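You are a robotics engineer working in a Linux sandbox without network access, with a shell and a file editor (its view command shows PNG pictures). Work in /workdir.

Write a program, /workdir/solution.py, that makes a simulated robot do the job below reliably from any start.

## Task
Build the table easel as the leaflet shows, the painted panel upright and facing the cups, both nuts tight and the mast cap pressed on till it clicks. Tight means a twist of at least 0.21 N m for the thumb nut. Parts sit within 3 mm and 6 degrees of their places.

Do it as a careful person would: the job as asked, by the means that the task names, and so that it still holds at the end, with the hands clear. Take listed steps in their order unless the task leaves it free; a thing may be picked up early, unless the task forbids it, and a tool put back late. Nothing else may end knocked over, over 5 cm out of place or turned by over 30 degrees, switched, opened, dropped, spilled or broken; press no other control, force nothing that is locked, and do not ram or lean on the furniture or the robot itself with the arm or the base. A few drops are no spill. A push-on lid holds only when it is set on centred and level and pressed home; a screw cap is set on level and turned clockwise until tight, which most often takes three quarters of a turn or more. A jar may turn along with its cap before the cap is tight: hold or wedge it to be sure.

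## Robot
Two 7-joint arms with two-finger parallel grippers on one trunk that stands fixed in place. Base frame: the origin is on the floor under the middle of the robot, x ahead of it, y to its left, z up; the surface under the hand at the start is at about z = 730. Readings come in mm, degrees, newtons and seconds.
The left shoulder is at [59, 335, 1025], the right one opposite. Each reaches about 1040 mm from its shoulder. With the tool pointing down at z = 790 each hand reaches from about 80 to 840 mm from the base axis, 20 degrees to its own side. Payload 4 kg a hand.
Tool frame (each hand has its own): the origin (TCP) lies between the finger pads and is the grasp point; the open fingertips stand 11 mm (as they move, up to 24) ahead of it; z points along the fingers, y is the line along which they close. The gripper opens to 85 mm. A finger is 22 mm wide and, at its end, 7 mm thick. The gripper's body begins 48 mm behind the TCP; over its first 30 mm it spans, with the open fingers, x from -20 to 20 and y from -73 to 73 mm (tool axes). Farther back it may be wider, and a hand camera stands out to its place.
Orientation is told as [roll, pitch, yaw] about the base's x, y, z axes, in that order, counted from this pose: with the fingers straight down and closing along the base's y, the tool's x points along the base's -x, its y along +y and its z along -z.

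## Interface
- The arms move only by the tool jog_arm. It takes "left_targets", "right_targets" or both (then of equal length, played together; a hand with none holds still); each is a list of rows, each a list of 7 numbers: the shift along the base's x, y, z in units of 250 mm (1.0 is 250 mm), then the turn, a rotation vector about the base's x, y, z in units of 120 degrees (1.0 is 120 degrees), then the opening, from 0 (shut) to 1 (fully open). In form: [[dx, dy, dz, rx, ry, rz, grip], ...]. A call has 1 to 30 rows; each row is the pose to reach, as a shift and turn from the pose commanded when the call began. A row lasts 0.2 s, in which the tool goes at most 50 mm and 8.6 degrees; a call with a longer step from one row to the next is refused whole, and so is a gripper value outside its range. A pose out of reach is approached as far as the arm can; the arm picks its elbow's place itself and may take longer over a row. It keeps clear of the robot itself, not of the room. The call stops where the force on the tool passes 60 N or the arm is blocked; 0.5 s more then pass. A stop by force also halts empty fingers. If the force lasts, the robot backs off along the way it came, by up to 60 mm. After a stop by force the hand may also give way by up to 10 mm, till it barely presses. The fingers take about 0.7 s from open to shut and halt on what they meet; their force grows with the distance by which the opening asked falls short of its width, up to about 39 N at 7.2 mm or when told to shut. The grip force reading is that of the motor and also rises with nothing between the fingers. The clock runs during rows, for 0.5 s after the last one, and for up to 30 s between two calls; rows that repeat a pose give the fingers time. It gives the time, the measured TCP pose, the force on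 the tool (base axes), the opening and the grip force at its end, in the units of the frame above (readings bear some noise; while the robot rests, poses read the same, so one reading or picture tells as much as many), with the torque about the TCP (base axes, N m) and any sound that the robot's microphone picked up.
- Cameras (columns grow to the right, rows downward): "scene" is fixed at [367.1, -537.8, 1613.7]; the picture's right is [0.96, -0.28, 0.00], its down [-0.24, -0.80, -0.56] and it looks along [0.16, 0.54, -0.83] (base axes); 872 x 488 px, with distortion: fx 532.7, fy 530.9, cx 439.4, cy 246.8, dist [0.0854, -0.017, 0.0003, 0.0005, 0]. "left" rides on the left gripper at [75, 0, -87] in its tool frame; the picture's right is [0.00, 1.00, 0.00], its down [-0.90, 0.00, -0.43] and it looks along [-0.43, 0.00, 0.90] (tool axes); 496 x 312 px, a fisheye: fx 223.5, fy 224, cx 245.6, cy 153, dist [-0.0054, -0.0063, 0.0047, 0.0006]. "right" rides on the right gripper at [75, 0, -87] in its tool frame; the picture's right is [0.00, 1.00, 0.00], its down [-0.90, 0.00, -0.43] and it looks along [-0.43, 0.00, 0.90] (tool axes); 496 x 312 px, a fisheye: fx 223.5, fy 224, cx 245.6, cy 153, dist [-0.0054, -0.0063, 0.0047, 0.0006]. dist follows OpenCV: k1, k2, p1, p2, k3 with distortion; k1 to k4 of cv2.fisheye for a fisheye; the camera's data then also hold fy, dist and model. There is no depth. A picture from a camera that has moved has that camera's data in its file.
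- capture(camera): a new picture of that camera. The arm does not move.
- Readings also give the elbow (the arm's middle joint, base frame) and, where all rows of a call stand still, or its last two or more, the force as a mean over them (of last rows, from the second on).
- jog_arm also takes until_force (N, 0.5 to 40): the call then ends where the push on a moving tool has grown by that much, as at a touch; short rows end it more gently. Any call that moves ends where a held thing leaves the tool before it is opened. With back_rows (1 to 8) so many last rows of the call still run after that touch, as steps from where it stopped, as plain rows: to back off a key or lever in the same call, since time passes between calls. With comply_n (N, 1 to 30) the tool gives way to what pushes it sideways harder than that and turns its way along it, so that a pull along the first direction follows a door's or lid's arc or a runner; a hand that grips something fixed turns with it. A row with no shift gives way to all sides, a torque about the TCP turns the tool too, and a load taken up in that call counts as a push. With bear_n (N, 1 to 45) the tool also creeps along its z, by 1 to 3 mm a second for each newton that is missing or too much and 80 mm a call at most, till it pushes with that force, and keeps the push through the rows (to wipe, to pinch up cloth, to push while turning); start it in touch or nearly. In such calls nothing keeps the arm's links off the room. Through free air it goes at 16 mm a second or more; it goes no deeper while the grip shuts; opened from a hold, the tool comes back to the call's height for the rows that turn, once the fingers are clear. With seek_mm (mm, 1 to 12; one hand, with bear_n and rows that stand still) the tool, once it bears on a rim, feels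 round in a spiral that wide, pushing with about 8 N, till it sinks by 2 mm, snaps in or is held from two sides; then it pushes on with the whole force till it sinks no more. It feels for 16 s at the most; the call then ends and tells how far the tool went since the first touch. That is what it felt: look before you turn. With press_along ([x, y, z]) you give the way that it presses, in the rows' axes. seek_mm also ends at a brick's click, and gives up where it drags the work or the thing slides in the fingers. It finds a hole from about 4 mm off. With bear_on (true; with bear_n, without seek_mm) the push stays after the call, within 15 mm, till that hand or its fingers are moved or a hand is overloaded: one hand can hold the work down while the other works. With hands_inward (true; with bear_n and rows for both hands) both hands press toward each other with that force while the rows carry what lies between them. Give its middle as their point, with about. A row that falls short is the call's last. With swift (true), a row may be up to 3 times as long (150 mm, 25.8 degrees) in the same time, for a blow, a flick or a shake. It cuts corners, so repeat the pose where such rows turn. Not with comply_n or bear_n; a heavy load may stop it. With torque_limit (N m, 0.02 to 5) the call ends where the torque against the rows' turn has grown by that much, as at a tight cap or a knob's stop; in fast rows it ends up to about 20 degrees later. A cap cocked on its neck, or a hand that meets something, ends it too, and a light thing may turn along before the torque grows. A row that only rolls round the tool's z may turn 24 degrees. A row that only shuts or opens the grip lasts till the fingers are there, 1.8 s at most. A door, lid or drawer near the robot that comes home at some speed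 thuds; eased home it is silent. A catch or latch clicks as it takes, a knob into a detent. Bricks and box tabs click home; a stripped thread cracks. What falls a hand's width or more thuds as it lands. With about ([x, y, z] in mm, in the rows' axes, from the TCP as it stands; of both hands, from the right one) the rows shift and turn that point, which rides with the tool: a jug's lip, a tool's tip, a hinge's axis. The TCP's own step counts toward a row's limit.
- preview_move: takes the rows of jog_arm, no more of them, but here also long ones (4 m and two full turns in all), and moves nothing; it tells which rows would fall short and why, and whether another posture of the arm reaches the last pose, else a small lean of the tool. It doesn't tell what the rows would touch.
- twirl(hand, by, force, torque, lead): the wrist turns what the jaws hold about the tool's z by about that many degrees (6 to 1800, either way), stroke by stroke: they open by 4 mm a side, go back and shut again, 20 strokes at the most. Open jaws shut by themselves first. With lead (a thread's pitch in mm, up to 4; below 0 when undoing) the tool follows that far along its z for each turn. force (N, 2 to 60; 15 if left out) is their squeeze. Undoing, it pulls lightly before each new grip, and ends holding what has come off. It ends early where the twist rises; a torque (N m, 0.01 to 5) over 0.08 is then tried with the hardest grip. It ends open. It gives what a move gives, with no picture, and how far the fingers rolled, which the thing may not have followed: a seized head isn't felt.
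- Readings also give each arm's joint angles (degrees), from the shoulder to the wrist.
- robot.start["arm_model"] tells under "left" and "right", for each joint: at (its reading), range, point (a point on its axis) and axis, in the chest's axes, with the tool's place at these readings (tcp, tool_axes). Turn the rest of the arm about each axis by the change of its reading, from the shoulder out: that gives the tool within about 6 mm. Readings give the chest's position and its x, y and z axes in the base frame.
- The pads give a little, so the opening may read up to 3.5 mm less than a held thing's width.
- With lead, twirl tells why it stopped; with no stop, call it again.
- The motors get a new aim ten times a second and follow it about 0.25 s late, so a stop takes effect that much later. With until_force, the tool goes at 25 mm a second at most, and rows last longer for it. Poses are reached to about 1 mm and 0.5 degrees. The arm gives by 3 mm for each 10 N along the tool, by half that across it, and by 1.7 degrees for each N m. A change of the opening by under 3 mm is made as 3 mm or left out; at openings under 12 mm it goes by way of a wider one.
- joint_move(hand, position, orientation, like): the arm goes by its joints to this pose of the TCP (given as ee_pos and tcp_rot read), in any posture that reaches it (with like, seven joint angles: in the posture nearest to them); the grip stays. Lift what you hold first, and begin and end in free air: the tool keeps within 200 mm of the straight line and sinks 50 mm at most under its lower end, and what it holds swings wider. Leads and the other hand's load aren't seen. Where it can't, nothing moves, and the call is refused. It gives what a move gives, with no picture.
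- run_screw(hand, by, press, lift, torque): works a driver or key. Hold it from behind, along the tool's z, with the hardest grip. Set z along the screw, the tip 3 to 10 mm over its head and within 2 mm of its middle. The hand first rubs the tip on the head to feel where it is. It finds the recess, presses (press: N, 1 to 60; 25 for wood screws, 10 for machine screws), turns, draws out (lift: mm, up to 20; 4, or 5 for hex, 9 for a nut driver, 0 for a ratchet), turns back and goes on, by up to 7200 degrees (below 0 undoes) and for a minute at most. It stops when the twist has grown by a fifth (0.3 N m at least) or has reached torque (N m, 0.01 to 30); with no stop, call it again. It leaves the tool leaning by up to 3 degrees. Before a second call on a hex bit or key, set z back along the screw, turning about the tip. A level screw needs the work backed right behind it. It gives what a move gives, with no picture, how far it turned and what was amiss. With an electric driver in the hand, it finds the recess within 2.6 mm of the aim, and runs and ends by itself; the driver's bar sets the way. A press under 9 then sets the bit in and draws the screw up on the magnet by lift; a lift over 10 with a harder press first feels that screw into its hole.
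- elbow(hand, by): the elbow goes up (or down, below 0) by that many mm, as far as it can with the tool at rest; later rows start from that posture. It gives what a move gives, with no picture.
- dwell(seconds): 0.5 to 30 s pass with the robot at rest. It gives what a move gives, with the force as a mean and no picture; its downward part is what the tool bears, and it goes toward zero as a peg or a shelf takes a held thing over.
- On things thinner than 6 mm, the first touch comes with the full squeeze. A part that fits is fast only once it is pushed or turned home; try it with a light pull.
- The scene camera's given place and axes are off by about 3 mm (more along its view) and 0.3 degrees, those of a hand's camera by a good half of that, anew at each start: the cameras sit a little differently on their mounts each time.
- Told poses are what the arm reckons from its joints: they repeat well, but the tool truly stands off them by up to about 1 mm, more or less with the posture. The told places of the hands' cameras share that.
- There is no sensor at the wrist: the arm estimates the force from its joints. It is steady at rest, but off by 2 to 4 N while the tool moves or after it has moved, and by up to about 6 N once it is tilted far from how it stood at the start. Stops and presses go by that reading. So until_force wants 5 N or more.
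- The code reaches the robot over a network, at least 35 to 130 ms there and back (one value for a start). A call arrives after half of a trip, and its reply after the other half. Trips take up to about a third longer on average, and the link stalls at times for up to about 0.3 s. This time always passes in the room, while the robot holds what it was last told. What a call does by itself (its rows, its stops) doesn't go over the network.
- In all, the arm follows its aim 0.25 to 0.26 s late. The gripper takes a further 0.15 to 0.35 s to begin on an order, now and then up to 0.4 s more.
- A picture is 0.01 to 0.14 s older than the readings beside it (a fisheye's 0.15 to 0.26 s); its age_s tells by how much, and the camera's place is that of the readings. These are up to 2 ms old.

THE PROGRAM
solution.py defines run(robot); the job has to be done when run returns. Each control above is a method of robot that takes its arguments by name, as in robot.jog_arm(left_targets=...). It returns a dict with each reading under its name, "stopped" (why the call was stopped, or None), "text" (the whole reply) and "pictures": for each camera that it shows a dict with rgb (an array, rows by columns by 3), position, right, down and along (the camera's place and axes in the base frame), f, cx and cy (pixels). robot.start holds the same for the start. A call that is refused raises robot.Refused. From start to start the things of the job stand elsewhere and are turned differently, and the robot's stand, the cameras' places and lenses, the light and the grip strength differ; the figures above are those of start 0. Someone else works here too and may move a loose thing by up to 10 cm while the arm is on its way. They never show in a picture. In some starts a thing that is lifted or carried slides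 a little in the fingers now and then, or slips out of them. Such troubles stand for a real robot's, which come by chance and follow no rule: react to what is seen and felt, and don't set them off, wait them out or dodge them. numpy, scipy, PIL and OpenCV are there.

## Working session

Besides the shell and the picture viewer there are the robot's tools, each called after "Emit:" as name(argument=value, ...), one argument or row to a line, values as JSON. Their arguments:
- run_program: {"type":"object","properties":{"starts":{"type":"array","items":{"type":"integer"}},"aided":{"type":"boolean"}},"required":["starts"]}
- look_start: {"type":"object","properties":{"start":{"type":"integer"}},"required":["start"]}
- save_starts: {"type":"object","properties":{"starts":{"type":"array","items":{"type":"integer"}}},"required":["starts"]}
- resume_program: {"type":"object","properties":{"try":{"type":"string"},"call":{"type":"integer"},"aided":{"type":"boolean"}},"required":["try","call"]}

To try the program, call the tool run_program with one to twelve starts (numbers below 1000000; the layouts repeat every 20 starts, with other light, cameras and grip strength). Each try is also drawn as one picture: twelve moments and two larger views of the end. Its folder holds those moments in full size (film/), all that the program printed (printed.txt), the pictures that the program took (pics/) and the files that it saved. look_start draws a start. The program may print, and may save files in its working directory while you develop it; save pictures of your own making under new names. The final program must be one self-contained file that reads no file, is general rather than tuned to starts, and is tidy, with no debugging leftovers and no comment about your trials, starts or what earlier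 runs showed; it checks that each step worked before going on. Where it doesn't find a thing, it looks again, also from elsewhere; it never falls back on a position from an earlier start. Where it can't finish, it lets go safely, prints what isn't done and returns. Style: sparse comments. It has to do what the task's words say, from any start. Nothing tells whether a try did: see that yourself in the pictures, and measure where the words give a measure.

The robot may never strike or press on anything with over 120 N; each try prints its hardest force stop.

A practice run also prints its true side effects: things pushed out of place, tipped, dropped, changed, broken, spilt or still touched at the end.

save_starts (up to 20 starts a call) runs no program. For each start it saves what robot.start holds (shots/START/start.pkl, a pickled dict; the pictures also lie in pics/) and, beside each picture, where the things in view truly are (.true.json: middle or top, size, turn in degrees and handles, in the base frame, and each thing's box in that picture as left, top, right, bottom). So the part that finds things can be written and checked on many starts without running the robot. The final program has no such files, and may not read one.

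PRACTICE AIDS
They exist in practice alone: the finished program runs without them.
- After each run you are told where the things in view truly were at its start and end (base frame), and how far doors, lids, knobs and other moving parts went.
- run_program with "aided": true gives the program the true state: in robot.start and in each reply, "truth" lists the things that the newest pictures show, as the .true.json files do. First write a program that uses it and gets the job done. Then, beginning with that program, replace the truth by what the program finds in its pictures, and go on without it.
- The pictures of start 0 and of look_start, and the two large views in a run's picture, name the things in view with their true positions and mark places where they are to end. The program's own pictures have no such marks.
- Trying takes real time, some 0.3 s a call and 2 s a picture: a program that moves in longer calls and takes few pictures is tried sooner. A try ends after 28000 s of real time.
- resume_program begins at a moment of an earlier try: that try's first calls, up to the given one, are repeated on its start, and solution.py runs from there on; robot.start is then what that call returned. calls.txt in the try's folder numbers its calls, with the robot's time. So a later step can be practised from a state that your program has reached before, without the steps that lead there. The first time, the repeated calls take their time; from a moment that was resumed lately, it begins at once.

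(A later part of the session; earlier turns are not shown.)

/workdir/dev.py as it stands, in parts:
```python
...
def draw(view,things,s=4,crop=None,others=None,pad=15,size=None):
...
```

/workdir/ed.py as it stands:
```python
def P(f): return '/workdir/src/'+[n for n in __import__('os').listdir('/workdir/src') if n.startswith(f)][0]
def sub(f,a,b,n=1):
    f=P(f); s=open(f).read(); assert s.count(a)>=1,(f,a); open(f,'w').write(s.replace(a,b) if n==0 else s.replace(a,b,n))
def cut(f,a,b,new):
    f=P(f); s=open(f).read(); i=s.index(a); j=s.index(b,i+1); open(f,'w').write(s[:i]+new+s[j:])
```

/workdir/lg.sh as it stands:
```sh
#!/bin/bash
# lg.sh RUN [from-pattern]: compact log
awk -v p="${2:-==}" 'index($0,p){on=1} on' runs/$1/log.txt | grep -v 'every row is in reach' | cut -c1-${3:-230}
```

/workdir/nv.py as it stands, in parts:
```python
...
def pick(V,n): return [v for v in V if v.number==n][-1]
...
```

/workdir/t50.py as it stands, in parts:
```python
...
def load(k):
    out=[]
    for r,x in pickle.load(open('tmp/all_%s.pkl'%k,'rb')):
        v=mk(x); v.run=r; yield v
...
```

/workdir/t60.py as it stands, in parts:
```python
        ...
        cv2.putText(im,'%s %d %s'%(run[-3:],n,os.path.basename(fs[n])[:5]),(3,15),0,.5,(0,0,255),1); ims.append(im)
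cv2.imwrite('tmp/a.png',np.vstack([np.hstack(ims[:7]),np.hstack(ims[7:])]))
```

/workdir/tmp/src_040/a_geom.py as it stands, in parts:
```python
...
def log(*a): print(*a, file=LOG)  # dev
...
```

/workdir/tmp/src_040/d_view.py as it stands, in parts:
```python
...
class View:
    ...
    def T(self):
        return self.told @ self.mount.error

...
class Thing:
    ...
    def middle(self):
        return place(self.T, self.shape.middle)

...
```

```bash
cd /workdir
bash lg.sh 040_start125 "== ('nut', -1" 170 | grep -v 'turn \|caught\|slip?\|miss' | head -24
```

```text
== ('nut', -1) t=431.6 cpu=116 mem=194
437 inspect #[78, 79] nut m0.35
plan ('nut', -1) right w26.7 [0.  0.  8.5] c15.2 (z[ 0.3 -0.1 -1. ] x[-0.8 -0.6 -0.2] s303) (z[ 0.1 -0.3 -1. ] x[ 0.2 -0.9  0.3] s662) [41. 41.]
446 take #[80] nut m0.74 [ 0.7 -0.9  0.   0.4  1.1  0.2]
   grip 27.9 26.7 [-0.   -0.34  0.42 -0.2  -0.14 -0.27] [ 0.3  -0.14  0.02]
460 sight #[82] nut m0.68 upright m0.00 hold [ 0.3 -0.   0.2  0.  -0.1  0. ] site [1.2 0.1 0.  0.  0.  0. ]
462 sight #[83] nut m0.67 upright m0.16 hold [ 0.1  0.   0.1  0.1 -0.   0. ] site [ 0.1 -0.1  0.   0.   0.   0. ]
   home False left 3.9 off [ 0.4 -0.   0. ] [-0.6  0.3  8. ] [-0.18  0.09  0.25]
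   home False left -0.8 off [-0.9  0.3 -0. ] [-0.4  0.7  2.1] [-0.34  0.31  0.07]
477 done #[84] nut m0.67 [-0.2 -0.3 -0.   0.  -0.   0.1]
   wrench right 0 200
   STOP stopped in row 8 (right hand): the torque grew by the amount asked; the commanded pose is now the measured one []
   STOP stopped in row 2 (right hand): the torque grew by the amount asked; the commanded pose is now the measured one []
   STOP stopped in row 2 (right hand): the torque grew by the amount asked; the commanded pose is now the measured one []
   twirl ['fingers rolled: 2.0', 'strokes: 2', 'stopped: the twist at the wrist rose to the torque asked for']
631 tight #[85] nut m0.61 2111.111111111112
   moved rail 49 248 609 11 [-3.3 -0.6 -0.   0.1 -0.5  1.6]
   moved washer 6 37 141 2 [-4.7 -0.2 -0.1  0.2  0.1  0. ]
643 review #[86, 87] base m0.00 upright m0.74 upright m0.46 peg m0.00 peg m0.00 ledge m0.22 rail m0.15 washer m0.09 washer m0.61 nut m0.72
== ('nut', 1) t=643.1 cpu=129 mem=194
649 inspect #[88] nut m0.75
plan ('nut', 1) right w26.7 [0.  0.  8.5] c13.5 (z[ 0.2  0.1 -1. ] x[-0.9 -0.3 -0.3] s280) (z[ 0.2  0.1 -1. ] x[-0.8 -0.5 -0.3] s662) [41. 41.]
659 take #[89] nut m0.71 [-0.3  0.4 -0.1  0.  -0.  -0. ]
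   grip 27.2 26.7 [-0.12  0.16  0.55  0.09  0.05  0.1 ] [ 0.08 -0.04 -0.15]
```

```bash
cd /workdir && cat src/d_view.py
```

```text
# ---------------------------------------------------------------- the gripper

EYE = np.array([75., 0, -87])


def tip(width):
    """How far the fingertips stand ahead of the tool's origin."""
    return 24.5 - 57 * (1 - np.sqrt(1 - ((width / 2 - 5) / 57) ** 2))


def fingers(width):
    w, t = width / 2, tip(width)
    items = [box(20, 42, (-100, -48))]
    for s in SIDES:
        mirror = pose(R=rot(Z * (90 - 90 * s)))
        items += [box(11, (w, w + 7), (t - 37.5, t), mirror), box(7, (w + 7, w + 13), (t - 45, t - 7), mirror),
                  box(14, (w + 5, w + 31), (t - 62, t - 38), mirror), box(20, (10, w + 12), (-80, t - 42), mirror),
                  box(14, (w + 10, max(66, w + 33)), (-90, t - 50), mirror)]
    return Solids.of(items)


def finger_marks(width):
    """Points on the open fingertips' outlines, and the directions across them."""
    y, t, rows = width / 2 - .5, tip(width) - 1.25, []
    for s in SIDES:
        rows += [((9.6, s * (y + u), t), Y) for u in (2, 4, 6)]
        rows += [((u, s * y, t), X) for u in np.linspace(-7.7, 7.7, 6)]
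        rows += [((-9.6, s * y, t - u), Z) for u in np.linspace(3, 28, 6)]
        rows += [((9.6, s * (y + 8.05), t - u), Z) for u in (1.5, 3.75, 6)]
    points, along = np.array(rows).transpose(1, 0, 2)
    return points, unit(cross(points - EYE, along))


# ---------------------------------------------------------------- pictures

def ramp(value, low, high):
    return np.clip((value - low) / (high - low), 0, 1)


# Likeness from brightness, warmth and redness, all measured against the mat's grey.
COLOURS = {
    'grey': lambda light, warm, red: ramp(np.abs(warm), .25, .12) * ramp(np.abs(light + .1), .7, .45),
    'slate': lambda light, warm, red: np.maximum(ramp(np.abs(warm), .3, .15) * ramp(light, .1, -.2) * ramp(light, -1.5, -1.1),
                                                 .45 * ramp(warm, .7, .5) * ramp(light, -.5, -.8) * ramp(light, -2., -1.6)),
    'white': lambda light, warm, red: ramp(np.abs(warm), .38, .22) * (.6 * ramp(light, -1.2, -.8) + .4 * ramp(light, .05, .3)),
    'wood': lambda light, warm, red: ramp(warm, .15, .3) * (.5 + .5 * ramp(red, .28, .36)) * ramp(red, .6, .5) * ramp(red, .08, .16),
    'brown': lambda light, warm, red: ramp(warm, .12, .28) * ramp(red, .4, .5) * ramp(light, .1, -.15),
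    'brass': lambda light, warm, red: ramp(warm, .5, .75) * ramp(red, .38, .3),
    'paint': lambda light, warm, red: np.maximum(ramp(warm, -.2, -.5), ramp(red, -.8, -2.)),
}


def camera_pose(picture):
    return squared(pose(picture['position'], np.transpose([picture[k] for k in ('right', 'down', 'along')])))


class View:
    """A hand camera's picture. The mount is its correction, which all its pictures share."""

    def __init__(self, picture, tool, width, mount):
        self.rgb = np.ascontiguousarray(picture['rgb'])
        self.focal = np.array([picture['f'], picture['fy']])
        self.centre = np.array([picture['cx'], picture['cy']])
        self.bend = picture['dist']
        self.told = camera_pose(picture)
        self.tool, self.width, self.mount = tool, width, mount
        self.fingers = fingers(width).moved(tool)
        mix = np.array([[.33, .8, .6], [.33, 0, -1.2], [.33, -.8, .6]], np.float32)
        self.image = self.rgb.astype(np.float32) @ mix
        self.grey, self.white = self.mat_colour(), max(np.quantile(self.rgb[..., 1], .9995), 230)

    @property
    def T(self):
        return self.told @ self.mount.error

    def project(self, points):
        T = self.T
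        p = (points - T[:3, 3]) @ T[:3, :3]
        r = np.sqrt(p[..., 0] ** 2 + p[..., 1] ** 2) + 1e-9
        t = np.arctan2(r, p[..., 2])
        s, k = np.minimum(t * t, 2.), self.bend
        scale = t * (1 + s * (k[0] + s * (k[1] + s * (k[2] + s * k[3])))) / r
        return p[..., :2] * scale[..., None] * self.focal + self.centre

    def shows(self, uv, margin=4):
        h, w = self.rgb.shape[:2]
        return ((norm(uv - self.centre) < w / 2 - 14 - margin) & (uv[..., 1] > margin) & (uv[..., 1] < h - 1 - margin))

    def sample(self, image, uv):
        uv = uv.astype(np.float32)
        return cv2.remap(image, uv if uv.ndim == 3 else uv[None], None, cv2.INTER_LINEAR, borderMode=cv2.BORDER_REPLICATE)

    def mat_colour(self):
        points = self.mount.patch
        uv = self.project(points)
        uv = uv[self.shows(uv) & self.clear(points, ())]
        if len(uv) > 30:
            colours = np.log(self.sample(self.rgb, uv)[0] + 8.)
            colours = colours[colours[:, 1] > np.log(50)]
            warmth = colours[:, 0] - colours[:, 2]
            usual = np.quantile(warmth, .2) if self.mount.grey is None else self.mount.grey[0] - self.mount.grey[2]
            colours = colours[np.abs(warmth - usual) < .1]
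            if len(colours) > 30:
                self.mount.grey = np.median(colours, 0)
        return self.mount.grey

    def likeness(self, colours, uv):
        rgb = self.sample(self.rgb, uv).reshape(*uv.shape[:-1], 3)
        r, g, b = np.moveaxis(np.log(rgb + np.float32(8)) - self.grey.astype(np.float32), -1, 0)
        warm, red = r - b, (r - g) / np.maximum(r - b, .1)
        glare = {'wood': ((rgb[..., 0] > 243) & (warm > .08)) * np.float32(.8),
                 'brass': (rgb[..., 1] > self.white - 20) * (.3 + .7 * ramp(warm, .3, .6))}
        return [np.maximum(COLOURS[k](g, warm, red), glare.get(k, 0)) for k in colours]

    def clear(self, points, others):
        """Which points neither the fingers nor other things hide."""
        eye = self.T[:3, 3]
        enter, leave = self.fingers.spans(eye, points)
        free = (leave - enter).max(1, initial=0) < .004
        if len(points):
            sight = unit(points - eye)
            for thing in others:
                to = thing.middle - eye
                near = (norm(cross(sight, to)) < thing.shape.radius) & free
                if near.any():
                    back = inv(thing.T)
                    free[near] = ~thing.shape.hides(place(back, eye), place(back, points[near] - sight[near] * 1.5))
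        return free

    def edges(self, points, across, reach):
        """Offsets (px) along `across` to the nearest strong edges, their strengths, and px per mm."""
        uv = self.project(points)
        step = (self.project(points + across * .25) - uv) * 4
        scale = norm(step)
        n = step / (scale[:, None] + 1e-9)
        offsets = np.arange(-reach - 1.5, reach + 1.6, .5)
        line = uv[:, None] + n[:, None] * offsets[:, None]
        beside = (n[:, ::-1] * [1, -1])[:, None]
        profile = sum(self.sample(self.image, line + beside * k) for k in (-1, 0, 1)) / 3
        slope = norm(profile[:, 4:] - profile[:, :-4]) / 2
        a, b, c = slope[:, :-2], slope[:, 1:-1], slope[:, 2:]
        at = offsets[3:-3]
        worth = np.where((b >= a) & (b > c), np.minimum(b, 10 + b * .3) * np.exp(-.7 * (at / reach) ** 2), 0)
        k, rows = worth.argmax(1), np.arange(len(uv))
        a, b, c = a[rows, k], b[rows, k], c[rows, k]
        found = at[k] + np.clip(.25 * (a - c) / np.minimum(a - 2 * b + c, -1e-6), -.25, .25)
        return found, np.where(worth[rows, k] > 0, b, 0), scale


class Mount:
    """What is known of one camera: how it sits, where it can expect the mat and how that looks to it."""

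    def __init__(self):
        self.error, self.grey = np.eye(4), None
        self.patch = grid((380, 700), (-380, 420), 16, MAT).reshape(-1, 3)


class Thing:
    def __init__(self, kind, T):
        self.kind, self.shape, self.T = kind, SHAPES[kind], T
        self.views, self.checked, self.fallen = [], False, False

    @property
    def middle(self):
        return place(self.T, self.shape.middle)

    def outline(self, view, others=()):
        """The part of the shape's outline that the view should show, in the thing's axes."""
        outline = self.shape.outline(place(inv(self.T), view.T[:3, 3]))
        world = place(self.T, outline[0])
        keep = view.shows(view.project(world))
        keep[keep] = view.clear(world[keep], [t for t in others if t is not self])
        return [column[keep] for column in outline]


def nudged(T, delta, about):
    return shifted(turned(T, delta[3:], about), delta[:3])


def offset(T, prior, about):
    """The shift of a point (in the thing's axes) and the turn that lead from the prior to T."""
    return np.r_[place(T, about) - place(prior, about), rotvec(T[:3, :3] @ prior[:3, :3].T)]


def leverage(arm):
    """Carries a small shift and turn over to a point that lies `arm` away."""
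    lever = np.eye(6)
    lever[:3, 3:] = np.radians(cross(np.eye(3), arm)).T
    return lever


def doubt(shift, turn, R=np.eye(3), pivot=np.zeros(3)):
    """Information matrix from standard deviations along and about the axes R, at a pivot beside a thing's middle."""
    link = np.kron(np.eye(2), R.T) @ leverage(pivot)
    return link.T @ np.diag(np.r_[np.broadcast_to(shift, 3), np.broadcast_to(turn, 3)] ** -2.) @ link


def weighted(view, points, across, numbers, about, reach, step, rough):
    """Normal equations for the shift and turn that bring points onto the picture's edges. Each edge may be off as a whole."""
    found, strength, scale = view.edges(points, across, reach)
    weight = ramp(strength, 2.5, 10.5) / (1 + (found / (.3 * reach)) ** 2)
    weight = np.sqrt(weight * np.minimum(1, scale * step / 4)) / .5
    rows = np.hstack([across, np.radians(cross(points - about, across))]) * scale[:, None]
    rows = np.column_stack([rows, found, np.hypot(rough * scale, .2)]) * weight[:, None]
    sums = np.zeros((numbers.max(initial=0) + 1, 8))
    np.add.at(sums, numbers, rows * rows[:, 7:])
    normal = rows.T @ rows - (sums / (sums[:, 7:] + 1)).T @ sums
    return normal[:6, :6], normal[:6, 6]


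def measure(thing, view, outline, reach, about):
    points, across, _, numbers = outline
    if not len(points):
        return np.zeros((6, 6)), np.zeros(6)
    return weighted(view, place(thing.T, points), across @ thing.T[:3, :3].T, numbers, about, reach, thing.shape.step, thing.shape.rough)


def refine(thing, views, others=(), reaches=(6, 4, 3, 2, 1.5), trust=None, prior=None, riders=()):
    """Fits a thing's pose to the pictures. Its riders move with it and count as a part of it."""
    trust = doubt(10., 15.) if trust is None else trust
    prior = thing.T if prior is None else prior
    drawn = None
    for reach in reaches:
        if drawn is None or np.hypot(*gap(drawn, thing.T)) > 4:
            drawn, outlines = thing.T, [(t, v, t.outline(v, others)) for t in (thing, *riders) for v in views]
        H, g = trust.copy(), -trust @ offset(thing.T, prior, thing.shape.middle)
        for part, view, outline in outlines:
            more, pull = measure(part, view, outline, reach, thing.middle)
            H, g = H + more, g + pull
        delta, about = np.linalg.solve(H, g), thing.middle
        for part in (thing, *riders):
            part.T = nudged(part.T, delta, about)


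def calibrate(things, views, trusts, reaches=(4, 3, 2, 1.5)):
    """Fits the things' poses and the cameras' mounts together."""
    mounts = list({id(v.mount): v.mount for v in views}.values())
    priors = [t.T for t in things]
    outlines = [(i, v, t.outline(v, things)) for i, t in enumerate(things) for v in views]
    n = 6 * (len(things) + len(mounts))
    for reach in reaches:
        H, g = np.zeros((n, n)), np.zeros(n)
        known = [(t.T, p, t.shape.middle, k) for t, p, k in zip(things, priors, trusts)]
        known += [(m.error, np.eye(4), np.zeros(3), doubt(1.5, .2)) for m in mounts]
        for i, (T, prior, about, trust) in enumerate(known):
            H[6 * i:6 * i + 6, 6 * i:6 * i + 6] = trust
            g[6 * i:6 * i + 6] = -trust @ offset(T, prior, about)
        for i, view, outline in outlines:
            more, pull = measure(things[i], view, outline, reach, things[i].middle)
            link = np.hstack([np.eye(6), -leverage(things[i].middle - view.T[:3, 3]) @ np.kron(np.eye(2), view.told[:3, :3])])
            k = np.r_[6 * i + np.arange(6), 6 * (len(things) + mounts.index(view.mount)) + np.arange(6)]
            H[np.ix_(k, k)] += link.T @ more @ link
            g[k] += link.T @ pull
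        for view in views:
            if view.width > 84:
                points, across = finger_marks(view.width)
                more, pull = weighted(view, place(view.tool, points), across @ view.tool[:3, :3].T, np.arange(len(points)),
                                      view.T[:3, 3], reach + 2, 1., 0.)
                link, k = -np.kron(np.eye(2), view.told[:3, :3]), 6 * (len(things) + mounts.index(view.mount)) + np.arange(6)
                H[np.ix_(k, k)] += link.T @ more @ link
                g[k] += link.T @ pull
        delta = np.linalg.solve(H, g).reshape(-1, 6)
        for thing, d in zip(things, delta):
            thing.T = nudged(thing.T, d, thing.middle)
        for mount, d in zip(mounts, delta[len(things):]):
            mount.error = nudged(mount.error, d, mount.error[:3, 3])
```

```bash
cd /workdir && cat > t71.py <<'E'
import glob,pickle,numpy as np,sys
def notes(p):
    with open(p,'rb') as f:
        while True:
            try: yield pickle.load(f)
            except EOFError: return
for d in sorted(glob.glob('runs/040_start*')+glob.glob('runs/037_start*')+glob.glob('runs/030_start*')):
    G={'left':[], 'right':[]}
    try:
      for n in notes(d+'/notes.pkl'):
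        if n.get('before'): g=n['cam'][5]; G[n['before']['hand']].append((n['n'],g[1],g[0]-g[2],g[0]-g[1]))
    except FileNotFoundError: continue
    out=[]
    for h,g in G.items():
        g=np.array(g); m=np.median(g[:6],0); out.append('%s L%+.2f %+.2f W%+.2f %+.2f'%(h[0],(g[:,1]-m[1]).min(),(g[:,1]-m[1]).max(),(g[:,2]-m[2]).min(),(g[:,2]-m[2]).max()))
    print(d[-3:],*out)
    if d.endswith('125'): print([(int(r[0]),round(float(r[1]),2),round(float(r[2]),2)) for r in G['right'] if 76<r[0]<96])
E
python t71.py
```

```text
100 l L-0.15 +0.23 W-0.03 +0.01 r L-0.19 +0.21 W-0.02 +0.02
101 l L-0.11 +0.25 W-0.02 +0.01 r L-0.20 +0.10 W-0.01 +0.02
102 l L-0.06 +0.31 W-0.03 +0.02 r L-0.20 +0.10 W-0.01 +0.03
103 l L-0.12 +0.33 W-0.02 +0.02 r L-0.15 +0.14 W-0.01 +0.02
t92 l L-0.11 +0.26 W-0.03 +0.01 r L-0.24 +0.12 W-0.01 +0.03
t93 l L-0.22 +0.17 W-0.02 +0.01 r L-0.18 +0.10 W-0.01 +0.02
t94 l L-0.17 +0.23 W-0.02 +0.01 r L-0.23 +0.18 W-0.01 +0.03
t95 l L-0.08 +0.26 W-0.01 +0.02 r L-0.12 +0.15 W-0.01 +0.02
t96 l L-0.16 +0.26 W-0.02 +0.04 r L-0.14 +0.16 W-0.01 +0.02
t97 l L-0.10 +0.23 W-0.02 +0.04 r L-0.11 +0.23 W-0.02 +0.03
t98 l L-0.15 +0.33 W-0.03 +0.03 r L-0.14 +0.18 W-0.02 +0.02
t99 l L-0.18 +0.34 W-0.03 +0.02 r L-0.20 +0.10 W-0.01 +0.03
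104 l L-0.18 +0.28 W-0.03 +0.02 r L-0.22 +0.24 W-0.02 +0.03
105 l L-0.20 +0.20 W-0.02 +0.02 r L-0.15 +0.19 W-0.01 +0.02
106 l L-0.30 +0.26 W-0.02 +0.02 r L-0.21 +0.15 W-0.02 +0.01
107 l L-0.09 +0.25 W-0.02 +0.01 r L-0.13 +0.10 W-0.00 +0.02
108 l L-0.11 +0.25 W-0.02 +0.02 r L-0.12 +0.22 W-0.01 +0.02
109 l L-0.21 +0.24 W-0.03 +0.03 r L-0.18 +0.11 W-0.03 +0.02
110 l L-0.12 +0.33 W-0.03 +0.02 r L-0.21 +0.12 W-0.01 +0.02
111 l L-0.07 +0.27 W-0.02 +0.01 r L-0.16 +0.19 W-0.01 +0.02
112 l L-0.44 +0.25 W-0.02 +0.01 r L-0.16 +0.13 W-0.01 +0.02
113 l L-0.10 +0.25 W-0.03 +0.02 r L-0.11 +0.15 W-0.01 +0.02
114 l L-0.36 +0.22 W-0.02 +0.02 r L-0.15 +0.18 W-0.01 +0.02
115 l L-0.17 +0.31 W-0.02 +0.02 r L-0.18 +0.16 W-0.02 +0.02
116 l L-0.08 +0.20 W-0.02 +0.01 r L-0.19 +0.15 W-0.01 +0.03
117 l L-0.09 +0.24 W-0.02 +0.02 r L-0.16 +0.12 W-0.02 +0.02
118 l L-0.11 +0.19 W-0.01 +0.03 r L-0.16 +0.11 W-0.00 +0.02
119 l L-0.19 +0.28 W-0.03 +0.02 r L-0.13 +0.12 W-0.01 +0.02
120 l L-0.20 +0.19 W-0.02 +0.03 r L-0.14 +0.22 W-0.02 +0.03
121 l L-0.09 +0.21 W-0.03 +0.02 r L-0.14 +0.16 W-0.01 +0.02
122 l L-0.14 +0.28 W-0.02 +0.01 r L-0.12 +0.09 W-0.01 +0.02
123 l L-0.10 +0.29 W-0.02 +0.02 r L-0.14 +0.09 W-0.01 +0.02
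124 l L-0.16 +0.31 W-0.02 +0.01 r L-0.23 +0.13 W-0.02 +0.02
125 l L-0.28 +0.30 W-0.01 +0.69 r L-0.19 +0.19 W-0.02 +0.01
[(80, 5.13, 0.11), (82, 5.27, 0.12), (83, 5.32, 0.11), (84, 5.15, 0.13), (85, 5.14, 0.12), (86, 5.21, 0.13), (88, 5.1, 0.13), (89, 5.04, 0.14), (91, 5.16, 0.12), (92, 5.16, 0.12), (93, 5.14, 0.13), (94, 5.12, 0.12), (95, 5.12, 0.12)]
126 l L-0.08 +0.30 W-0.01 +0.01 r L-0.16 +0.12 W-0.01 +0.02
127 l L-0.19 +0.27 W-0.02 +0.02 r L-0.12 +0.20 W-0.01 +0.02
```

```bash
cd /workdir && sed -i "s/for r in G\['right'\] if 76<r\[0\]<96/for r in G['left'] if 55<r[0]<110/; s/glob.glob('runs\/040_start\*').*):/glob.glob('runs\/040_start125')):/" t71.py && python t71.py; cat src/e_find.py
```

```text
125 l L-0.28 +0.30 W-0.01 +0.69 r L-0.19 +0.19 W-0.02 +0.01
[(56, 5.19, 0.42), (57, 5.43, 0.48), (58, 5.41, 0.5), (59, 5.41, 0.5), (60, 5.41, 0.5), (61, 5.41, 0.5), (62, 5.41, 0.5), (63, 5.41, 0.5), (65, 5.44, 0.49), (66, 5.43, 0.49), (67, 5.45, 0.48), (73, 5.27, 0.52), (75, 5.38, 0.56), (76, 5.34, 0.58), (77, 5.35, 0.59), (78, 5.35, 0.59), (79, 5.09, 0.61), (87, 5.32, 0.64), (102, 5.36, 0.67), (103, 5.29, 0.7)]


# ---------------------------------------------------------------- finding things

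LANDMARKS = ('mat', 'base', 'block', 'leaflet')
FLAT = doubt((8., 8., .05), (.02, .02, 8.))


# How far the tops of the easel's flat parts lie over their origins.
TOPS = {'base': 0., 'ledge': 20., 'rail': 22.}


def ground(points, things, ease=10.):
    """Height of the table, the mat or the easel under the points."""
    height = np.full(points.shape[:-1], TABLE if things else MAT)
    for thing in things:
        if thing.kind == 'mat' or thing.kind in TOPS and thing.T[2, 3] > MAT + 20:
            top = thing.T[2, 3] + TOPS.get(thing.kind, 0)
            local = place(inv(thing.T), points)[..., :2] - thing.shape.middle[:2]
            inside = np.min(thing.shape.solids.half[0, :2] - np.abs(local), -1)
            share = ramp(inside, -ease, ease) if thing.kind == 'mat' else ramp(inside, 0, .1) * ((top < MAT + 40) | (points[..., 2] > top - 5))
            height = np.maximum(height, TABLE + (top - TABLE) * share)
    return height


def spread(rows, n):
    return rows[np.unique(np.linspace(0, len(rows) - 1, n).astype(int))] if len(rows) else rows


class Chart:
    """Pictures laid onto layers at even heights over the ground or a given level, as edge directions and colours."""
    LAYER = 8.

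    def __init__(self, views, xs, ys, things, cell=3., level=None):
        self.views, self.cell, self.corner = views, cell, np.array([xs[0], ys[0]])
        self.points = grid(xs, ys, cell, 0.)
        self.points[..., 2] = level or ground(self.points, things)
        self.tall, self.maps, self.hints = [t for t in things if t.middle[2] > MAT + 50], {}, []

    def sights(self, layer):
        """For each view: where the layer lies in it, and how much it counts there."""
        points = self.points + Z * layer * self.LAYER
        coarse = cv2.resize(points, None, fx=.25, fy=.25)
        for view in self.views:
            seen = view.shows(view.project(coarse))
            seen[seen] = view.clear(coarse[seen], self.tall)
            weight = cv2.blur(seen.astype(np.float32), (3, 3)) ** 3 / norm(coarse - view.T[:3, 3]) ** 3 * 1e7
            yield view, view.project(points), cv2.resize(weight.astype(np.float32), points.shape[1::-1])

    def layer(self, layer, colour):
        if layer not in self.maps:
            total, sums = .03, dict.fromkeys([*COLOURS, 'cos', 'sin'], 0)
            for view, uv, weight in self.sights(layer):
                image = view.sample(view.image, uv)
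                gx, gy = (cv2.Sobel(image, -1, *order, scale=.125) for order in ((0, 1), (1, 0)))
                xx, yy, xy = (np.einsum('ijk,ijk->ij', *pair) for pair in ((gx, gx), (gy, gy), (gx, gy)))
                share = weight / (xx + yy + 50)
                sums['cos'] += (xx - yy) * share
                sums['sin'] += 2 * xy * share
                for name, likeness in zip(COLOURS, view.likeness(COLOURS, uv)):
                    sums[name] += likeness * weight
                total += weight
            self.maps[layer] = {k: cv2.GaussianBlur(v / total, None, .8).astype(np.float16) for k, v in sums.items()}
        return self.maps[layer][colour].astype(np.float32)

    def match(self, terms, layers):
        """The weighted sum of the maps, each taken at its offset from every cell."""
        h, w = self.points.shape[:2]
        out = np.zeros((h, w), np.float32)
        for (x, y, z), colour, weight in terms:
            key = int(round(z / self.LAYER)), colour
            if key not in layers:
                layers[key] = self.layer(*key)
            i, j = int(round(x / self.cell)), int(round(y / self.cell))
            if abs(i) < h and abs(j) < w:
                source = layers[key][max(i, 0):h + min(i, 0), max(j, 0):w + min(j, 0)]
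                out[max(-i, 0):h - max(i, 0), max(-j, 0):w - max(j, 0)] += source * np.float32(weight)
        return out

    def guesses(self, kind, rest, free, count, headings=None):
        """The best places and headings for a kind that rests in the given way."""
        shape = SHAPES[kind]
        T = pose(-rest @ shape.middle * [1, 1, 0] - Z * (shape.hull @ rest[2]).min(), rest)
        if kind == 'mat':
            T = np.eye(4)
        if kind == 'washer' and self.points[..., 2].min() < MAT + 5:
            T = shifted(T, Z * 4)
        eye = place(inv(T), [-1500, 0, 2000] if kind in ('panel', 'leaflet') else Z * 3000)
        points, across, rims, _ = shape.outline(eye)
        edges = np.stack([place(T, points), unit(across @ rest.T * [1, 1, 0])], 1)
        faces = shape.faces[(np.sum(shape.faces[:, 1] * unit(eye - shape.faces[:, 0]), 1) > .3), 0]
        inside, colour = place(T, faces[~shape.hides(eye, faces)]), shape.colour
        outside = edges[rims, 0] + edges[rims, 1] * 5
        outside = outside[~shape.hides(eye, place(inv(T), outside * [1, 1, 0]))]
        if kind == 'panel':
            inside, colour = place(T, WHEEL[WHEEL[:, 1] > WHEEL[:, 2] - .5] * 41 + [-2, 0, 75]), 'paint'
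        edges, inside, outside = (spread(a[a.reshape(len(a), -1)[:, 2] < 85], n) for a, n in ((edges, 44), (inside, 20), (outside, 20)))
        if headings is None:
            alike = 1 if kind in ROUND and abs(rest[2, 2]) > .99 else RESTS[kind][2]
            headings = np.arange(0, alike, np.clip(np.degrees(2.5 * self.cell / shape.radius), 2, 30))
        best, heading, layers = np.full(free.shape, -9.), np.zeros(free.shape), {}
        for a in headings:
            R = rot(Z * a)
            terms = [(p, colour, .5 / len(inside)) for p in inside @ R.T]
            terms += [(p, colour, -.3 / len(outside)) for p in outside @ R.T]
            for p, (x, y, _) in edges @ R.T:
                terms += [(p, 'cos', (x * x - y * y) / len(edges)), (p, 'sin', 2 * x * y / len(edges))]
            worth = self.match(terms, layers)
            heading[worth > best] = a
            best = np.maximum(best, worth)
        best[~free] = -9
        found = []
        for _ in range(count):
            at = np.unravel_index(best.argmax(), best.shape)
            if best[at] < .12 or found and best[at] < .5 * found[0][0]:
                break
            found.append((best[at], Thing(kind, pose(self.points[at], rot(Z * heading[at])) @ T)))
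            best[norm(self.points - self.points[at]) < max(12, .15 * shape.radius)] = -9
        return found


def best_views(thing, views, others, count):
    def worth(view):
        points = place(thing.T, spread(thing.shape.hull, 24))
        seen = view.shows(view.project(points))
        seen[seen] = view.clear(points[seen], [t for t in others if t is not thing])
        return np.sum(seen / norm(points - view.T[:3, 3]))
    return [v for v in sorted(views, key=worth, reverse=True)[:count] if worth(v) > 0]


def support(thing, views, others):
    """The length of a thing's edges that the pictures bear out, and the length that they should show."""
    sums = np.zeros(2)
    for view in views:
        points, across, rims, _ = thing.outline(view, others)
        if len(points):
            found, strength, scale = view.edges(place(thing.T, points), across @ thing.T[:3, :3].T, 2.5)
            weight = np.minimum(scale * thing.shape.step, 4) * np.where(rims, 1, .6)
            sums += [weight @ (ramp(strength, 2, 7) * np.exp(-(found / (.7 + .25 * scale)) ** 2)), weight.sum()]
    return sums


def tint(thing, views, others):
    """The share of a thing's visible surface that has its colour."""
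    shape, sums = thing.shape, np.array([.2, .5])
    for view in views:
        eye = place(inv(thing.T), view.T[:3, 3])
        faces = shape.faces[np.sum(shape.faces[:, 1] * unit(eye - shape.faces[:, 0]), 1) > .3, 0]
        # The panel's edges are bare wood.
        faces = place(thing.T, faces[~shape.hides(eye, faces) & ((thing.kind != 'panel') | (faces[:, 0] < -1.9))])
        faces = faces[view.shows(view.project(faces)) & view.clear(faces, [t for t in others if t is not thing])]
        if len(faces):
            weight = (300 / norm(thing.middle - view.T[:3, 3])) ** 2
            sums += [view.likeness([shape.colour], view.project(faces))[0].sum() * weight, len(faces) * weight]
    return sums[0] / sums[1]


def merit(thing, views, others):
    """Near 0.8 for a thing that is plainly there, under 0.4 for one that is not."""
    shown, due = support(thing, views, others)
    return shown / (due + 20) * ramp(tint(thing, views, others), .05, .35)


def update(thing, views, others, near, far, prior=None, riders=(), jumps=(), credible=lambda T: True):
    """Fits a thing near its expected pose, unless the pictures clearly show that it has moved. Tells whether it has."""
    group, prior = (thing, *riders), thing.T if prior is None else prior
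    links, about = [inv(thing.T) @ t.T for t in group], thing.shape.middle

    def settle(T):
        for part, link in zip(group, links):
            part.T = squared(T @ link)

    def fit(start, reaches, trust):
        # A thing that looks a little too small seems to lie farther off, which is no real shift.
        depth = np.r_[.02 * (place(prior, about) - views[-1].T[:3, 3]), 0, 0, 0]
        lenient = np.linalg.inv(np.linalg.inv(trust) + np.outer(depth, depth))
        settle(start)
        refine(thing, views, others, reaches, lenient, prior, riders)
        shown, due = sum(support(part, views, others) for part in group)
        miss = np.linalg.solve(trust, lenient @ offset(thing.T, prior, about))
        return shown - .3 * due - miss @ far @ miss, due, miss @ near @ miss, nudged(prior, miss, place(prior, about))

    worth, due, surprise, T = fit(thing.T, (4, 3, 2, 1.5), near)
    better, _, _, moved = max((fit(start, (8, 6, 4, 3, 2, 1.5), far) for start in (T, *jumps)), key=lambda f: f[0])
    changed = due > 40 and (better > worth + .08 * due + 6 or surprise > 14 and better > worth - 3) and credible(moved)
    if changed: log('   moved', thing.kind, round(worth), round(better), round(due), round(surprise), offset(moved, prior, thing.shape.middle).round(1))  # dev
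    settle(moved if changed else T)
    return changed


def resemblance(kind, old, was, view, T):
    """The share of the edges of a thing in an old picture that a new one shows alike, given its poses in both."""
    points, across, _, _ = Thing(kind, was).outline(old)
    if not len(points):
        return 0.
    (a, first, _), (b, second, _) = (v.edges(place(P, points), across @ P[:3, :3].T, 2.5) for v, P in ((old, was), (view, T)))
    weight = ramp(first, 3, 8)
    return weight @ (ramp(second, 2, 5) * np.exp(-((a - b) / .7) ** 2)) / (weight.sum() + 3)


def overlap(thing, others):
    """The share of a thing that lies inside others, under the table or behind the leaflet, whose drawings look like the parts."""
    points = place(thing.T, thing.shape.faces[:, 0] - thing.shape.faces[:, 1] * 1.5)
    inside = points[:, 2] < TABLE - 1
    for other in others:
        if other is not thing and norm(other.middle - thing.middle) < other.shape.radius + thing.shape.radius:
            local = place(inv(other.T), points)
            if other.kind == 'leaflet':
                local[:, 0] = np.minimum(local[:, 0], 0)
            inside |= other.shape.holds(local)
    return inside.mean()


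def upended(thing):
    """The pose of a round part that fills much the same place the other way round."""
    return turned(thing.T, thing.T[:3, 0] * 180, place(thing.T, Z * {'nut': 9, 'cap': 5.6, 'cup': 17}[thing.kind]))


def openness(cup, views):
    """How surely the pictures show a cup's mouth where it is believed to be: below zero for the other end.

    Going outward, the mouth gets lighter at the inside of its rim, the bottom only at its very edge.
    """
    total, radii = 0., np.arange(9, 24, .5)
    for view in views:
        eye = place(inv(cup.T), view.T[:3, 3])
        end = Z * 34 * (eye[2] > 17)
        points = place(cup.T, end + circle(96)[:, None] * radii[:, None])
        uv = view.project(points)
        seen = (view.shows(uv[::4, 20]) & view.clear(points[::4, 18], ())).reshape(2, -1).all(0)
        light = np.log(view.sample(view.image, uv)[..., 0].reshape(24, 4, -1).mean(1) + 150)
        steps = light[:, 3:] - light[:, :-3]
        peaks = (steps[:, :-1] > .04) & (steps[:, :-1] >= steps[:, 1:])
        widths = np.where(peaks.any(1), radii[peaks.argmax(1)] + .75, 20).reshape(2, -1).sum(0)[seen]
        if len(widths) > 4:
            facing = unit(eye - end)[2]
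            total += np.sign(facing) * ramp(abs(facing), .42, .72) * np.clip((33.7 - np.median(widths)) / 1.5, -1, 1)
    return total


def variants(thing, fallen):
    """Poses that a first fit may have been taken for."""
    x, y, z = thing.T[:3, :3].T
    turns = {'ledge': [y * 15, y * -15, Z * 180], 'rail': [y * a for a in (20, -20, 90, -90, 180) if fallen or (rot(y * a) @ z)[2] > -.4],
             'clamp': [x * 20, x * -20, y * 15, y * -15, Z * 180]}.get(thing.kind, [])
    if thing.kind in ('upright', 'mast', 'peg'):
        turns = [Z * 180] + [z * 90] * fallen
    if thing.kind in ('nut', 'cap', 'cup'):
        axes = [Z, -Z, -z] + [n * np.sin(a) + Z * np.cos(a) for a, k in ((.5, 6), (1, 9), (1.57, 12), (2.2, 6)) for n in circle(k)]
        turns = [rotvec(swing(z, axis)) for axis in axes if fallen or axis[2] > -.3]
    return [Thing(thing.kind, turned(thing.T, turn, thing.middle)) for turn in turns]


def trust_in(thing):
    if thing.kind == 'washer':
        return doubt(5., 2.)
    return FLAT if thing.kind in LANDMARKS else doubt(5., 15.)


def levelled(thing, things, fallen=False):
    """The thing lying flat on the ground, if it all but does."""
    R, hull = thing.T[:3, :3], place(thing.T, thing.shape.hull)
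    inward = unit((thing.middle - hull) * [1, 1, 0]) * (9 if thing.kind == 'washer' else 1.5)
    floor = ground(hull + inward, [t for t in things if t is not thing], .1)
    k = np.abs(R[2]).argmax()
    up = R[:, k] * np.sign(R[2, k])
    if thing.kind in ROUND and k != 2:
        # Without its cradle a peg rests on its tip.
        up = unit(unit(Z - R[:, 2] * R[2, 2]) - R[:, 2] * .14 * (thing.kind == 'peg' and (fallen or thing.fallen)))
    if angle(up, Z) > 18 or thing.kind == 'panel' or np.ptp(floor) > 1 and thing.kind != 'ledge':
        return None
    flat = Thing(thing.kind, turned(thing.T, rotvec(swing(up, Z)), thing.middle))
    sunk = floor.max() - place(flat.T, thing.shape.hull)[:, 2].min()
    flat.T = shifted(flat.T, Z * (sunk + 8 * (thing.kind == 'washer' and sunk < -4 and floor.max() < MAT + 5)))
    return flat if -3 < flat.middle[2] - thing.middle[2] < (3 if thing.kind == 'washer' else 6) else None


def polish(thing, views, things, fallen=False):
    """Tries other ways in which a thing may lie, and keeps the one that explains the most."""
    others = [t for t in things if t is not thing]
    views = best_views(thing, views, others, 5)

    def worth(fit):
        shown, due = support(fit, views, others)
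        return (shown - .4 * due) * (1 - 3 * overlap(fit, others))

    fits = variants(thing, fallen)
    for fit in fits:
        refine(fit, views, others, (4, 3, 2), doubt(3., 12.))
    fits = [Thing(thing.kind, thing.T)] + sorted(fits, key=worth)[-4:]
    for fit in fits:
        refine(fit, views, others, (3, 2.5, 2, 1.5, 1.5), trust_in(fit))
    best = max(fits, key=worth)
    if thing.kind in ('nut', 'cap') and (fallen or best.T[2, 2] < .3):
        twin = Thing(thing.kind, upended(best))
        refine(twin, views, others, (3, 2, 1.5), trust_in(twin))
        best = max(best, twin, key=worth)
    if thing.kind == 'cup' and openness(best, views) + .25 * best.T[:3, 2] @ thing.T[:3, 2] < 0:
        best.T = upended(best)
    flat = levelled(best, others, fallen)
    if flat:
        refine(flat, views, others, (3, 2, 1.5), FLAT)
    thing.T = flat.T if flat and (worth(flat) > .8 * worth(best) or gap(flat.T, best.T)[1] < 3) else best.T


def landmark(chart, kind, things, headings=None):
    """The mat, the easel's base or the leaflet, or None."""
    free = chart.points[..., 2] < TABLE + 6 if kind == 'leaflet' else chart.points[..., 2] > 0
    for likely, thing in chart.guesses(kind, RESTS[kind][0][0], free, 1, headings):
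        log(kind, round(likely, 2), thing.middle)  # dev
        if likely > (.45 if kind == 'leaflet' else .58):
            refine(thing, best_views(thing, chart.views, things, 6), things, (7, 6, 5, 4, 3, 2, 1.5), FLAT)
            return thing


def search(chart, kind, count, things, fallen=False, rests=None):
    """Up to `count` more things of a kind that the chart's pictures show. Doubtful ones are left as hints on the chart."""
    free = chart.points[..., 2] < ground(chart.points, things) + 15
    standing = Solids.join(t.shape.solids.moved(t.T) for t in things if t.kind not in ('mat', 'base'))
    for i in range(len(standing)):
        free &= standing[i:i + 1].distance(chart.points.reshape(-1, 3) + Z * 7).reshape(free.shape) > 2
    rests = rests or RESTS[kind][0] + RESTS[kind][1] * fallen
    guesses = [g for rest in rests for g in chart.guesses(kind, rest, free, count + 3)]
    guesses = sorted(guesses, key=lambda g: -g[0])[:count * len(rests) + 3]
    fits = []
    for likely, thing in guesses:
        views = best_views(thing, chart.views, things, 5)
        refine(thing, views, things, (6, 5, 4, 3, 2, 1.5), trust_in(thing))
        fits.append((likely + merit(thing, views, things) - overlap(thing, things), likely, thing))
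    tried = []
    for rank, likely, thing in sorted(fits, key=lambda f: -f[0]):
        if rank < .65 or len(tried) > count + 1 or sum(worth > .65 for worth, _, _ in tried) >= count:
            break
        if all(norm(thing.middle - t.middle) > 6 or worth < .5 for worth, _, t in tried):
            polish(thing, chart.views, things, fallen)
            tried.append((merit(thing, best_views(thing, chart.views, things, 5), things) - overlap(thing, things), likely, thing))
    found = []
    for worth, likely, thing in sorted(tried, key=lambda f: -f[0] - .5 * f[1]):
        if len(found) < count and overlap(thing, found) < .05:
            if worth > .4 and worth + likely > 1:
                found.append(thing)
            elif worth + likely > .75 and all(norm(thing.middle - hint) > 30 for hint in chart.hints):
                chart.hints.append(thing.middle)
    log(kind, *[(round(w, 2), round(k, 2), *t.middle.astype(int).tolist(), int(angle(t.T[:3, 2], Z)), t in found) for w, k, t in tried])  # dev
    return found


def rummage(views, kind, xs, ys, things):
    """Like search, for a fallen thing that leans on something or has landed on the easel."""
    found, props = [], []
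    for rest in RESTS[kind][0] + RESTS[kind][1]:
        size = np.ptp(SHAPES[kind].hull @ rest.T, axis=0)[:2]
        props += [rot((Y, X)[size.argmax()] * np.degrees(rise / size.max())) @ rest for rise in (-50, -28, 28, 50) if size.max() > 40]
    for level in [MAT] + [t.T[2, 3] + TOPS[t.kind] for t in things if t.kind in TOPS and t.T[2, 3] > MAT + 20]:
        found += search(Chart(views, xs, ys, things, level=level), kind, 1, things, True, props * bool(level == MAT))
    return sorted(found, key=lambda thing: merit(thing, best_views(thing, views, things, 5), things))[-1:]
```

```bash
cd /workdir && sed -i "s/55<r\[0\]<110/r[0]<57/" t71.py && python t71.py; grep -n 'grey' src/*.py devrun.py dev.py t13.py | grep -v "'grey'" | cut -c1-150
```

```text
125 l L-0.28 +0.30 W-0.01 +0.69 r L-0.19 +0.19 W-0.02 +0.01
[(0, 5.22, 0.13), (2, 5.26, 0.13), (4, 5.29, 0.12), (6, 5.35, 0.13), (8, 5.2, 0.14), (10, 5.27, 0.13), (16, 5.2, 0.12), (17, 5.27, 0.13), (18, 5.23, 0.14), (19, 5.32, 0.14), (21, 5.2, 0.15), (22, 5.25, 0.13), (23, 5.29, 0.13), (24, 5.09, 0.13), (26, 5.33, 0.12), (27, 5.23, 0.13), (28, 5.31, 0.13), (30, 5.25, 0.13), (31, 5.25, 0.13), (32, 5.33, 0.13), (53, 5.57, 0.2), (55, 5.55, 0.33), (56, 5.19, 0.42)]
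src/d_view.py:42:# Likeness from brightness, warmth and redness, all measured against the mat's grey.
src/d_view.py:72:        self.grey, self.white = self.mat_colour(), max(np.quantile(self.rgb[..., 1], .9995), 230)
src/d_view.py:103:            usual = np.quantile(warmth, .2) if self.mount.grey is None else self.mount.grey[0] - self.mount.grey[2]
src/d_view.py:106:                self.mount.grey = np.median(colours, 0)
src/d_view.py:107:        return self.mount.grey
src/d_view.py:111:        r, g, b = np.moveaxis(np.log(rgb + np.float32(8)) - self.grey.astype(np.float32), -1, 0)
src/d_view.py:156:        self.error, self.grey = np.eye(4), None
src/h_rig.py:371:            for v in views: pickle.dump(dict(tag=tag, n=getattr(v, 'number', -1), png=cv2.imencode('.png', v.rgb)[1], cam=(v.focal, v
devrun.py:6:        arms=[(a.aim,a.grip,a.mount.error,a.mount.grey,a.mount.patch) for a in b.arms],shots=getattr(b,'shots',-1))
devrun.py:17:    for a,(aim,g,e,grey,patch) in zip(b.arms,st['arms']): a.aim,a.grip,a.mount.error,a.mount.grey,a.mount.patch=aim,g,e,grey,patch
```

```bash
cd /workdir && python - <<'E'
from ed import *
sub('d',"""        points = self.mount.patch
""","""        points, greys = self.mount.patch, self.mount.greys
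""")
sub('d',"usual = np.quantile(warmth, .2) if self.mount.grey is None else self.mount.grey[0] - self.mount.grey[2]","usual = np.median([red - blue for red, _, blue in greys]) if greys else np.quantile(warmth, .2)")
sub('d',"""            colours = colours[np.abs(warmth - usual) < .1]
            if len(colours) > 30:
                self.mount.grey = np.median(colours, 0)
        return self.mount.grey
""","""            colours = colours[np.abs(warmth - usual) < (.06 if len(greys) > 5 else .1)]
            if len(colours) > 30:
                greys.append(np.median(colours, 0))
        return greys[-1] if greys else np.log([190.] * 3)
""")
sub('d',"self.error, self.grey = np.eye(4), None","self.error, self.greys = np.eye(4), []")
E
sed -i 's/a.mount.grey,a.mount.patch) for/a.mount.greys,a.mount.patch) for/; s/a.mount.grey,a.mount.patch=aim,g,e,grey,patch/a.mount.greys,a.mount.patch=aim,g,e,(grey if isinstance(grey,list) else [grey]*6),patch/' devrun.py
bash lg.sh 040_start125 "== ('nut', 1" 150 | grep -v 'turn \|slip?\|miss' | head -44 | tail -39
```

```text
   moved upright -12 11 86 0 [-1.4  0.8 -0.  -0.4 -0.7  0. ]
677 sight #[91] nut m0.67 upright m0.25 hold [-0.5 -0.  -0.2  0.   0.3 -0. ] site [-1.6  0.4  0.   0.   0.   0. ]
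679 sight #[92] nut m0.63 upright m0.66 hold [-0.  -0.  -0.   0.1  0.1 -0. ] site [ 0.3  1.  -0.1  0.   0.   0. ]
   caught -0.5 [0.5 0.4 5.9]
   caught -0.4 [-0.3 -0.1  4.8]
   home False left 5.4 off [2.1 1.1 0. ] [-0.1  0.   6.9] [-0.24  0.    0.05]
689 sight #[93] nut m0.66 upright m0.69 hold [ 0.   0.   0.   0.  -0.1 -0. ] site [ 3.1 -0.7  0.1  0.   0.   0. ]
   caught -0.2 [0.1 0.  3.9]
   home False left 5.2 off [ 0.5  1.5 -0. ] [ 0.1 -0.5  6.6] [-0.17  0.01  0.08]
   caught -0.2 [-0.1  0.5  3.9]
   home False left 5.3 off [ 0.8 -0.   0. ] [-1.7 -0.2  7.4] [-0.32 -0.14  0.03]
   caught -0.2 [1.  0.4 3.4]
   home False left 5.1 off [ 0.   0.9 -0. ] [ 0.1 -0.3  6.8] [-0.17  0.01  0.14]
705 sight #[94] nut m0.66 upright m0.64 hold [-0.  0. -0. -0. -0.  0.] site [ 1.4 -0.2 -0.   0.   0.   0. ]
   caught -0.1 [-0.9 -0.5  4.6]
   home False left 5.2 off [ 1.1  1.8 -0. ] [-0.9 -0.7  7.7] [-0.06 -0.03  0.24]
   caught -0.5 [ 0.7 -0.6  4.5]
   home False left 5.5 off [-0.6  0.2 -0. ] [ 0.6 -0.1  6.8] [-0.03  0.16  0.04]
   caught -0.2 [0.1 0.2 4.8]
   home False left 5.3 off [1.5 0.4 0. ] [-0.3  0.3  6.6] [-0.27  0.1   0.1 ]
721 sight #[95] nut m0.66 upright m0.63 hold [ 0.   0.  -0.1  0.   0.1 -0. ] site [ 0.6  0.4 -0.   0.   0.   0. ]
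   caught -0.4 [0.3 0.6 4.4]
   home False left 5.5 off [-1.3  1.4 -0. ] [ 0.1 -0.1  8.2] [-0.25  0.16  0.06]
   caught -0.2 [-0.4  1.   4. ]
   home False left 5.2 off [ 0.7 -0.6  0. ] [-1.   0.7  7.7] [-0.24  0.06  0.02]
   caught -0.3 [-0.5 -0.3  4.5]
   home False left 5.4 off [ 0.4  2.3 -0. ] [-0.4 -0.8  7.5] [-0.09  0.1   0.14]
738 sight #[96] nut m0.67 upright m0.55 hold [-0.  -0.  -0.   0.   0.1 -0. ] site [ 0.5 -0.3  0.   0.   0.   0. ]
   caught -0.3 [-0.5  0.3  3.8]
   home False left 5.3 off [ 1.4  2.8 -0. ] [0.  0.3 8. ] [-0.15  0.09 -0.1 ]
   caught -0.3 [-0.1  0.4  3.7]
   home False left 5.3 off [ 1.9 -0.5  0. ] [-0.7  0.5  6.4] [-0.37  0.06  0.1 ]
   caught -0.1 [0.8 0.6 1.4]
   home False left 5.2 off [-1.2  1.2 -0. ] [ 0.  -0.4  7.5] [-0.45  0.36  0.06]
754 sight #[97] nut m0.65 upright m0.51 hold [ 0.  -0.   0.  -0.1 -0.   0. ] site [-0.7  0.8 -0.   0.   0.   0. ]
   caught -0.4 [-1.5 -0.5  4.7]
   home False left 5.4 off [2.8 1.7 0. ] [-1.2 -0.8  8. ] [-0.16  0.03  0.08]
   caught -0.4 [0.1 1.2 4.3]
   home False left 5.5 off [-0.1 -0.7  0. ] [-0.8  0.7  6.7] [-0.51  0.09  0.02]
```

```bash
cd /workdir && python - <<'E'
from nv import *
V=notes('040_start125'); ims=[]
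for n in (85,86,87,91):
    v=pick(V,n); ts=[t for t in v.things if t.kind in('base','upright','rail','ledge') or t.kind in('washer','nut') and t.T[2,3]>900]
    im=draw(v,ts,crop=[t for t in ts if t.kind in('base','rail')],others=v.things,pad=10,size=620).copy(); cv2.putText(im,'%d %s'%(n,v.tag),(3,15),0,.5,(255,255,255),1); ims.append(im)
    print(n,[(t.kind,t.middle.round(1).tolist(),round(np.degrees(np.arctan2(t.T[1,0],t.T[0,0])),1)) for t in ts])
cv2.imwrite('tmp/a.png',np.vstack([np.hstack([cv2.resize(i,(620,620)) for i in ims[k:k+2]]) for k in (0,2)])[...,::-1])
E
```

```text
85 [('base', [528.1, 55.0, 755.0], -0.7), ('ledge', [556.0, 54.4, 818.5], -0.6), ('upright', [563.5, 144.8, 850.0], -1.0), ('upright', [561.5, -35.4, 850.0], -0.7), ('nut', [561.3, -35.4, 947.0], 0.1), ('washer', [560.3, -35.4, 937.9], 0.1), ('washer', [562.7, 145.0, 937.9], 0.1), ('rail', [563.2, 54.0, 925.0], -0.7)]
86 [('base', [528.0, 55.7, 755.0], -0.5), ('ledge', [554.8, 55.5, 818.4], 0.0), ('upright', [563.5, 145.6, 850.0], -0.9), ('upright', [561.7, -34.5, 850.0], -0.4), ('nut', [561.8, -34.7, 947.0], 0.2), ('washer', [561.4, -35.3, 938.0], 0.3), ('washer', [557.6, 145.6, 937.8], 0.3), ('rail', [559.9, 54.2, 924.9], 1.1)]
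87 [('base', [528.0, 55.7, 755.0], -0.5), ('ledge', [554.8, 55.5, 818.4], 0.0), ('upright', [563.5, 145.6, 850.0], -0.9), ('upright', [561.7, -34.5, 850.0], -0.4), ('nut', [561.8, -34.7, 947.0], 0.2), ('washer', [561.4, -35.3, 938.0], 0.3), ('washer', [557.6, 145.6, 937.8], 0.3), ('rail', [559.9, 54.2, 924.9], 1.1)]
91 [('base', [528.2, 55.2, 755.0], -0.8), ('ledge', [555.0, 54.8, 818.5], -0.3), ('upright', [563.0, 145.5, 850.0], -0.8), ('upright', [561.5, -35.2, 850.0], -0.7), ('nut', [561.5, -35.5, 947.1], -0.1), ('nut', [592.8, 163.5, 981.2], -0.3), ('washer', [561.1, -36.0, 938.1], -0.0), ('washer', [558.3, 144.9, 937.9], -0.0), ('rail', [560.1, 53.5, 925.0], 0.8)]
```

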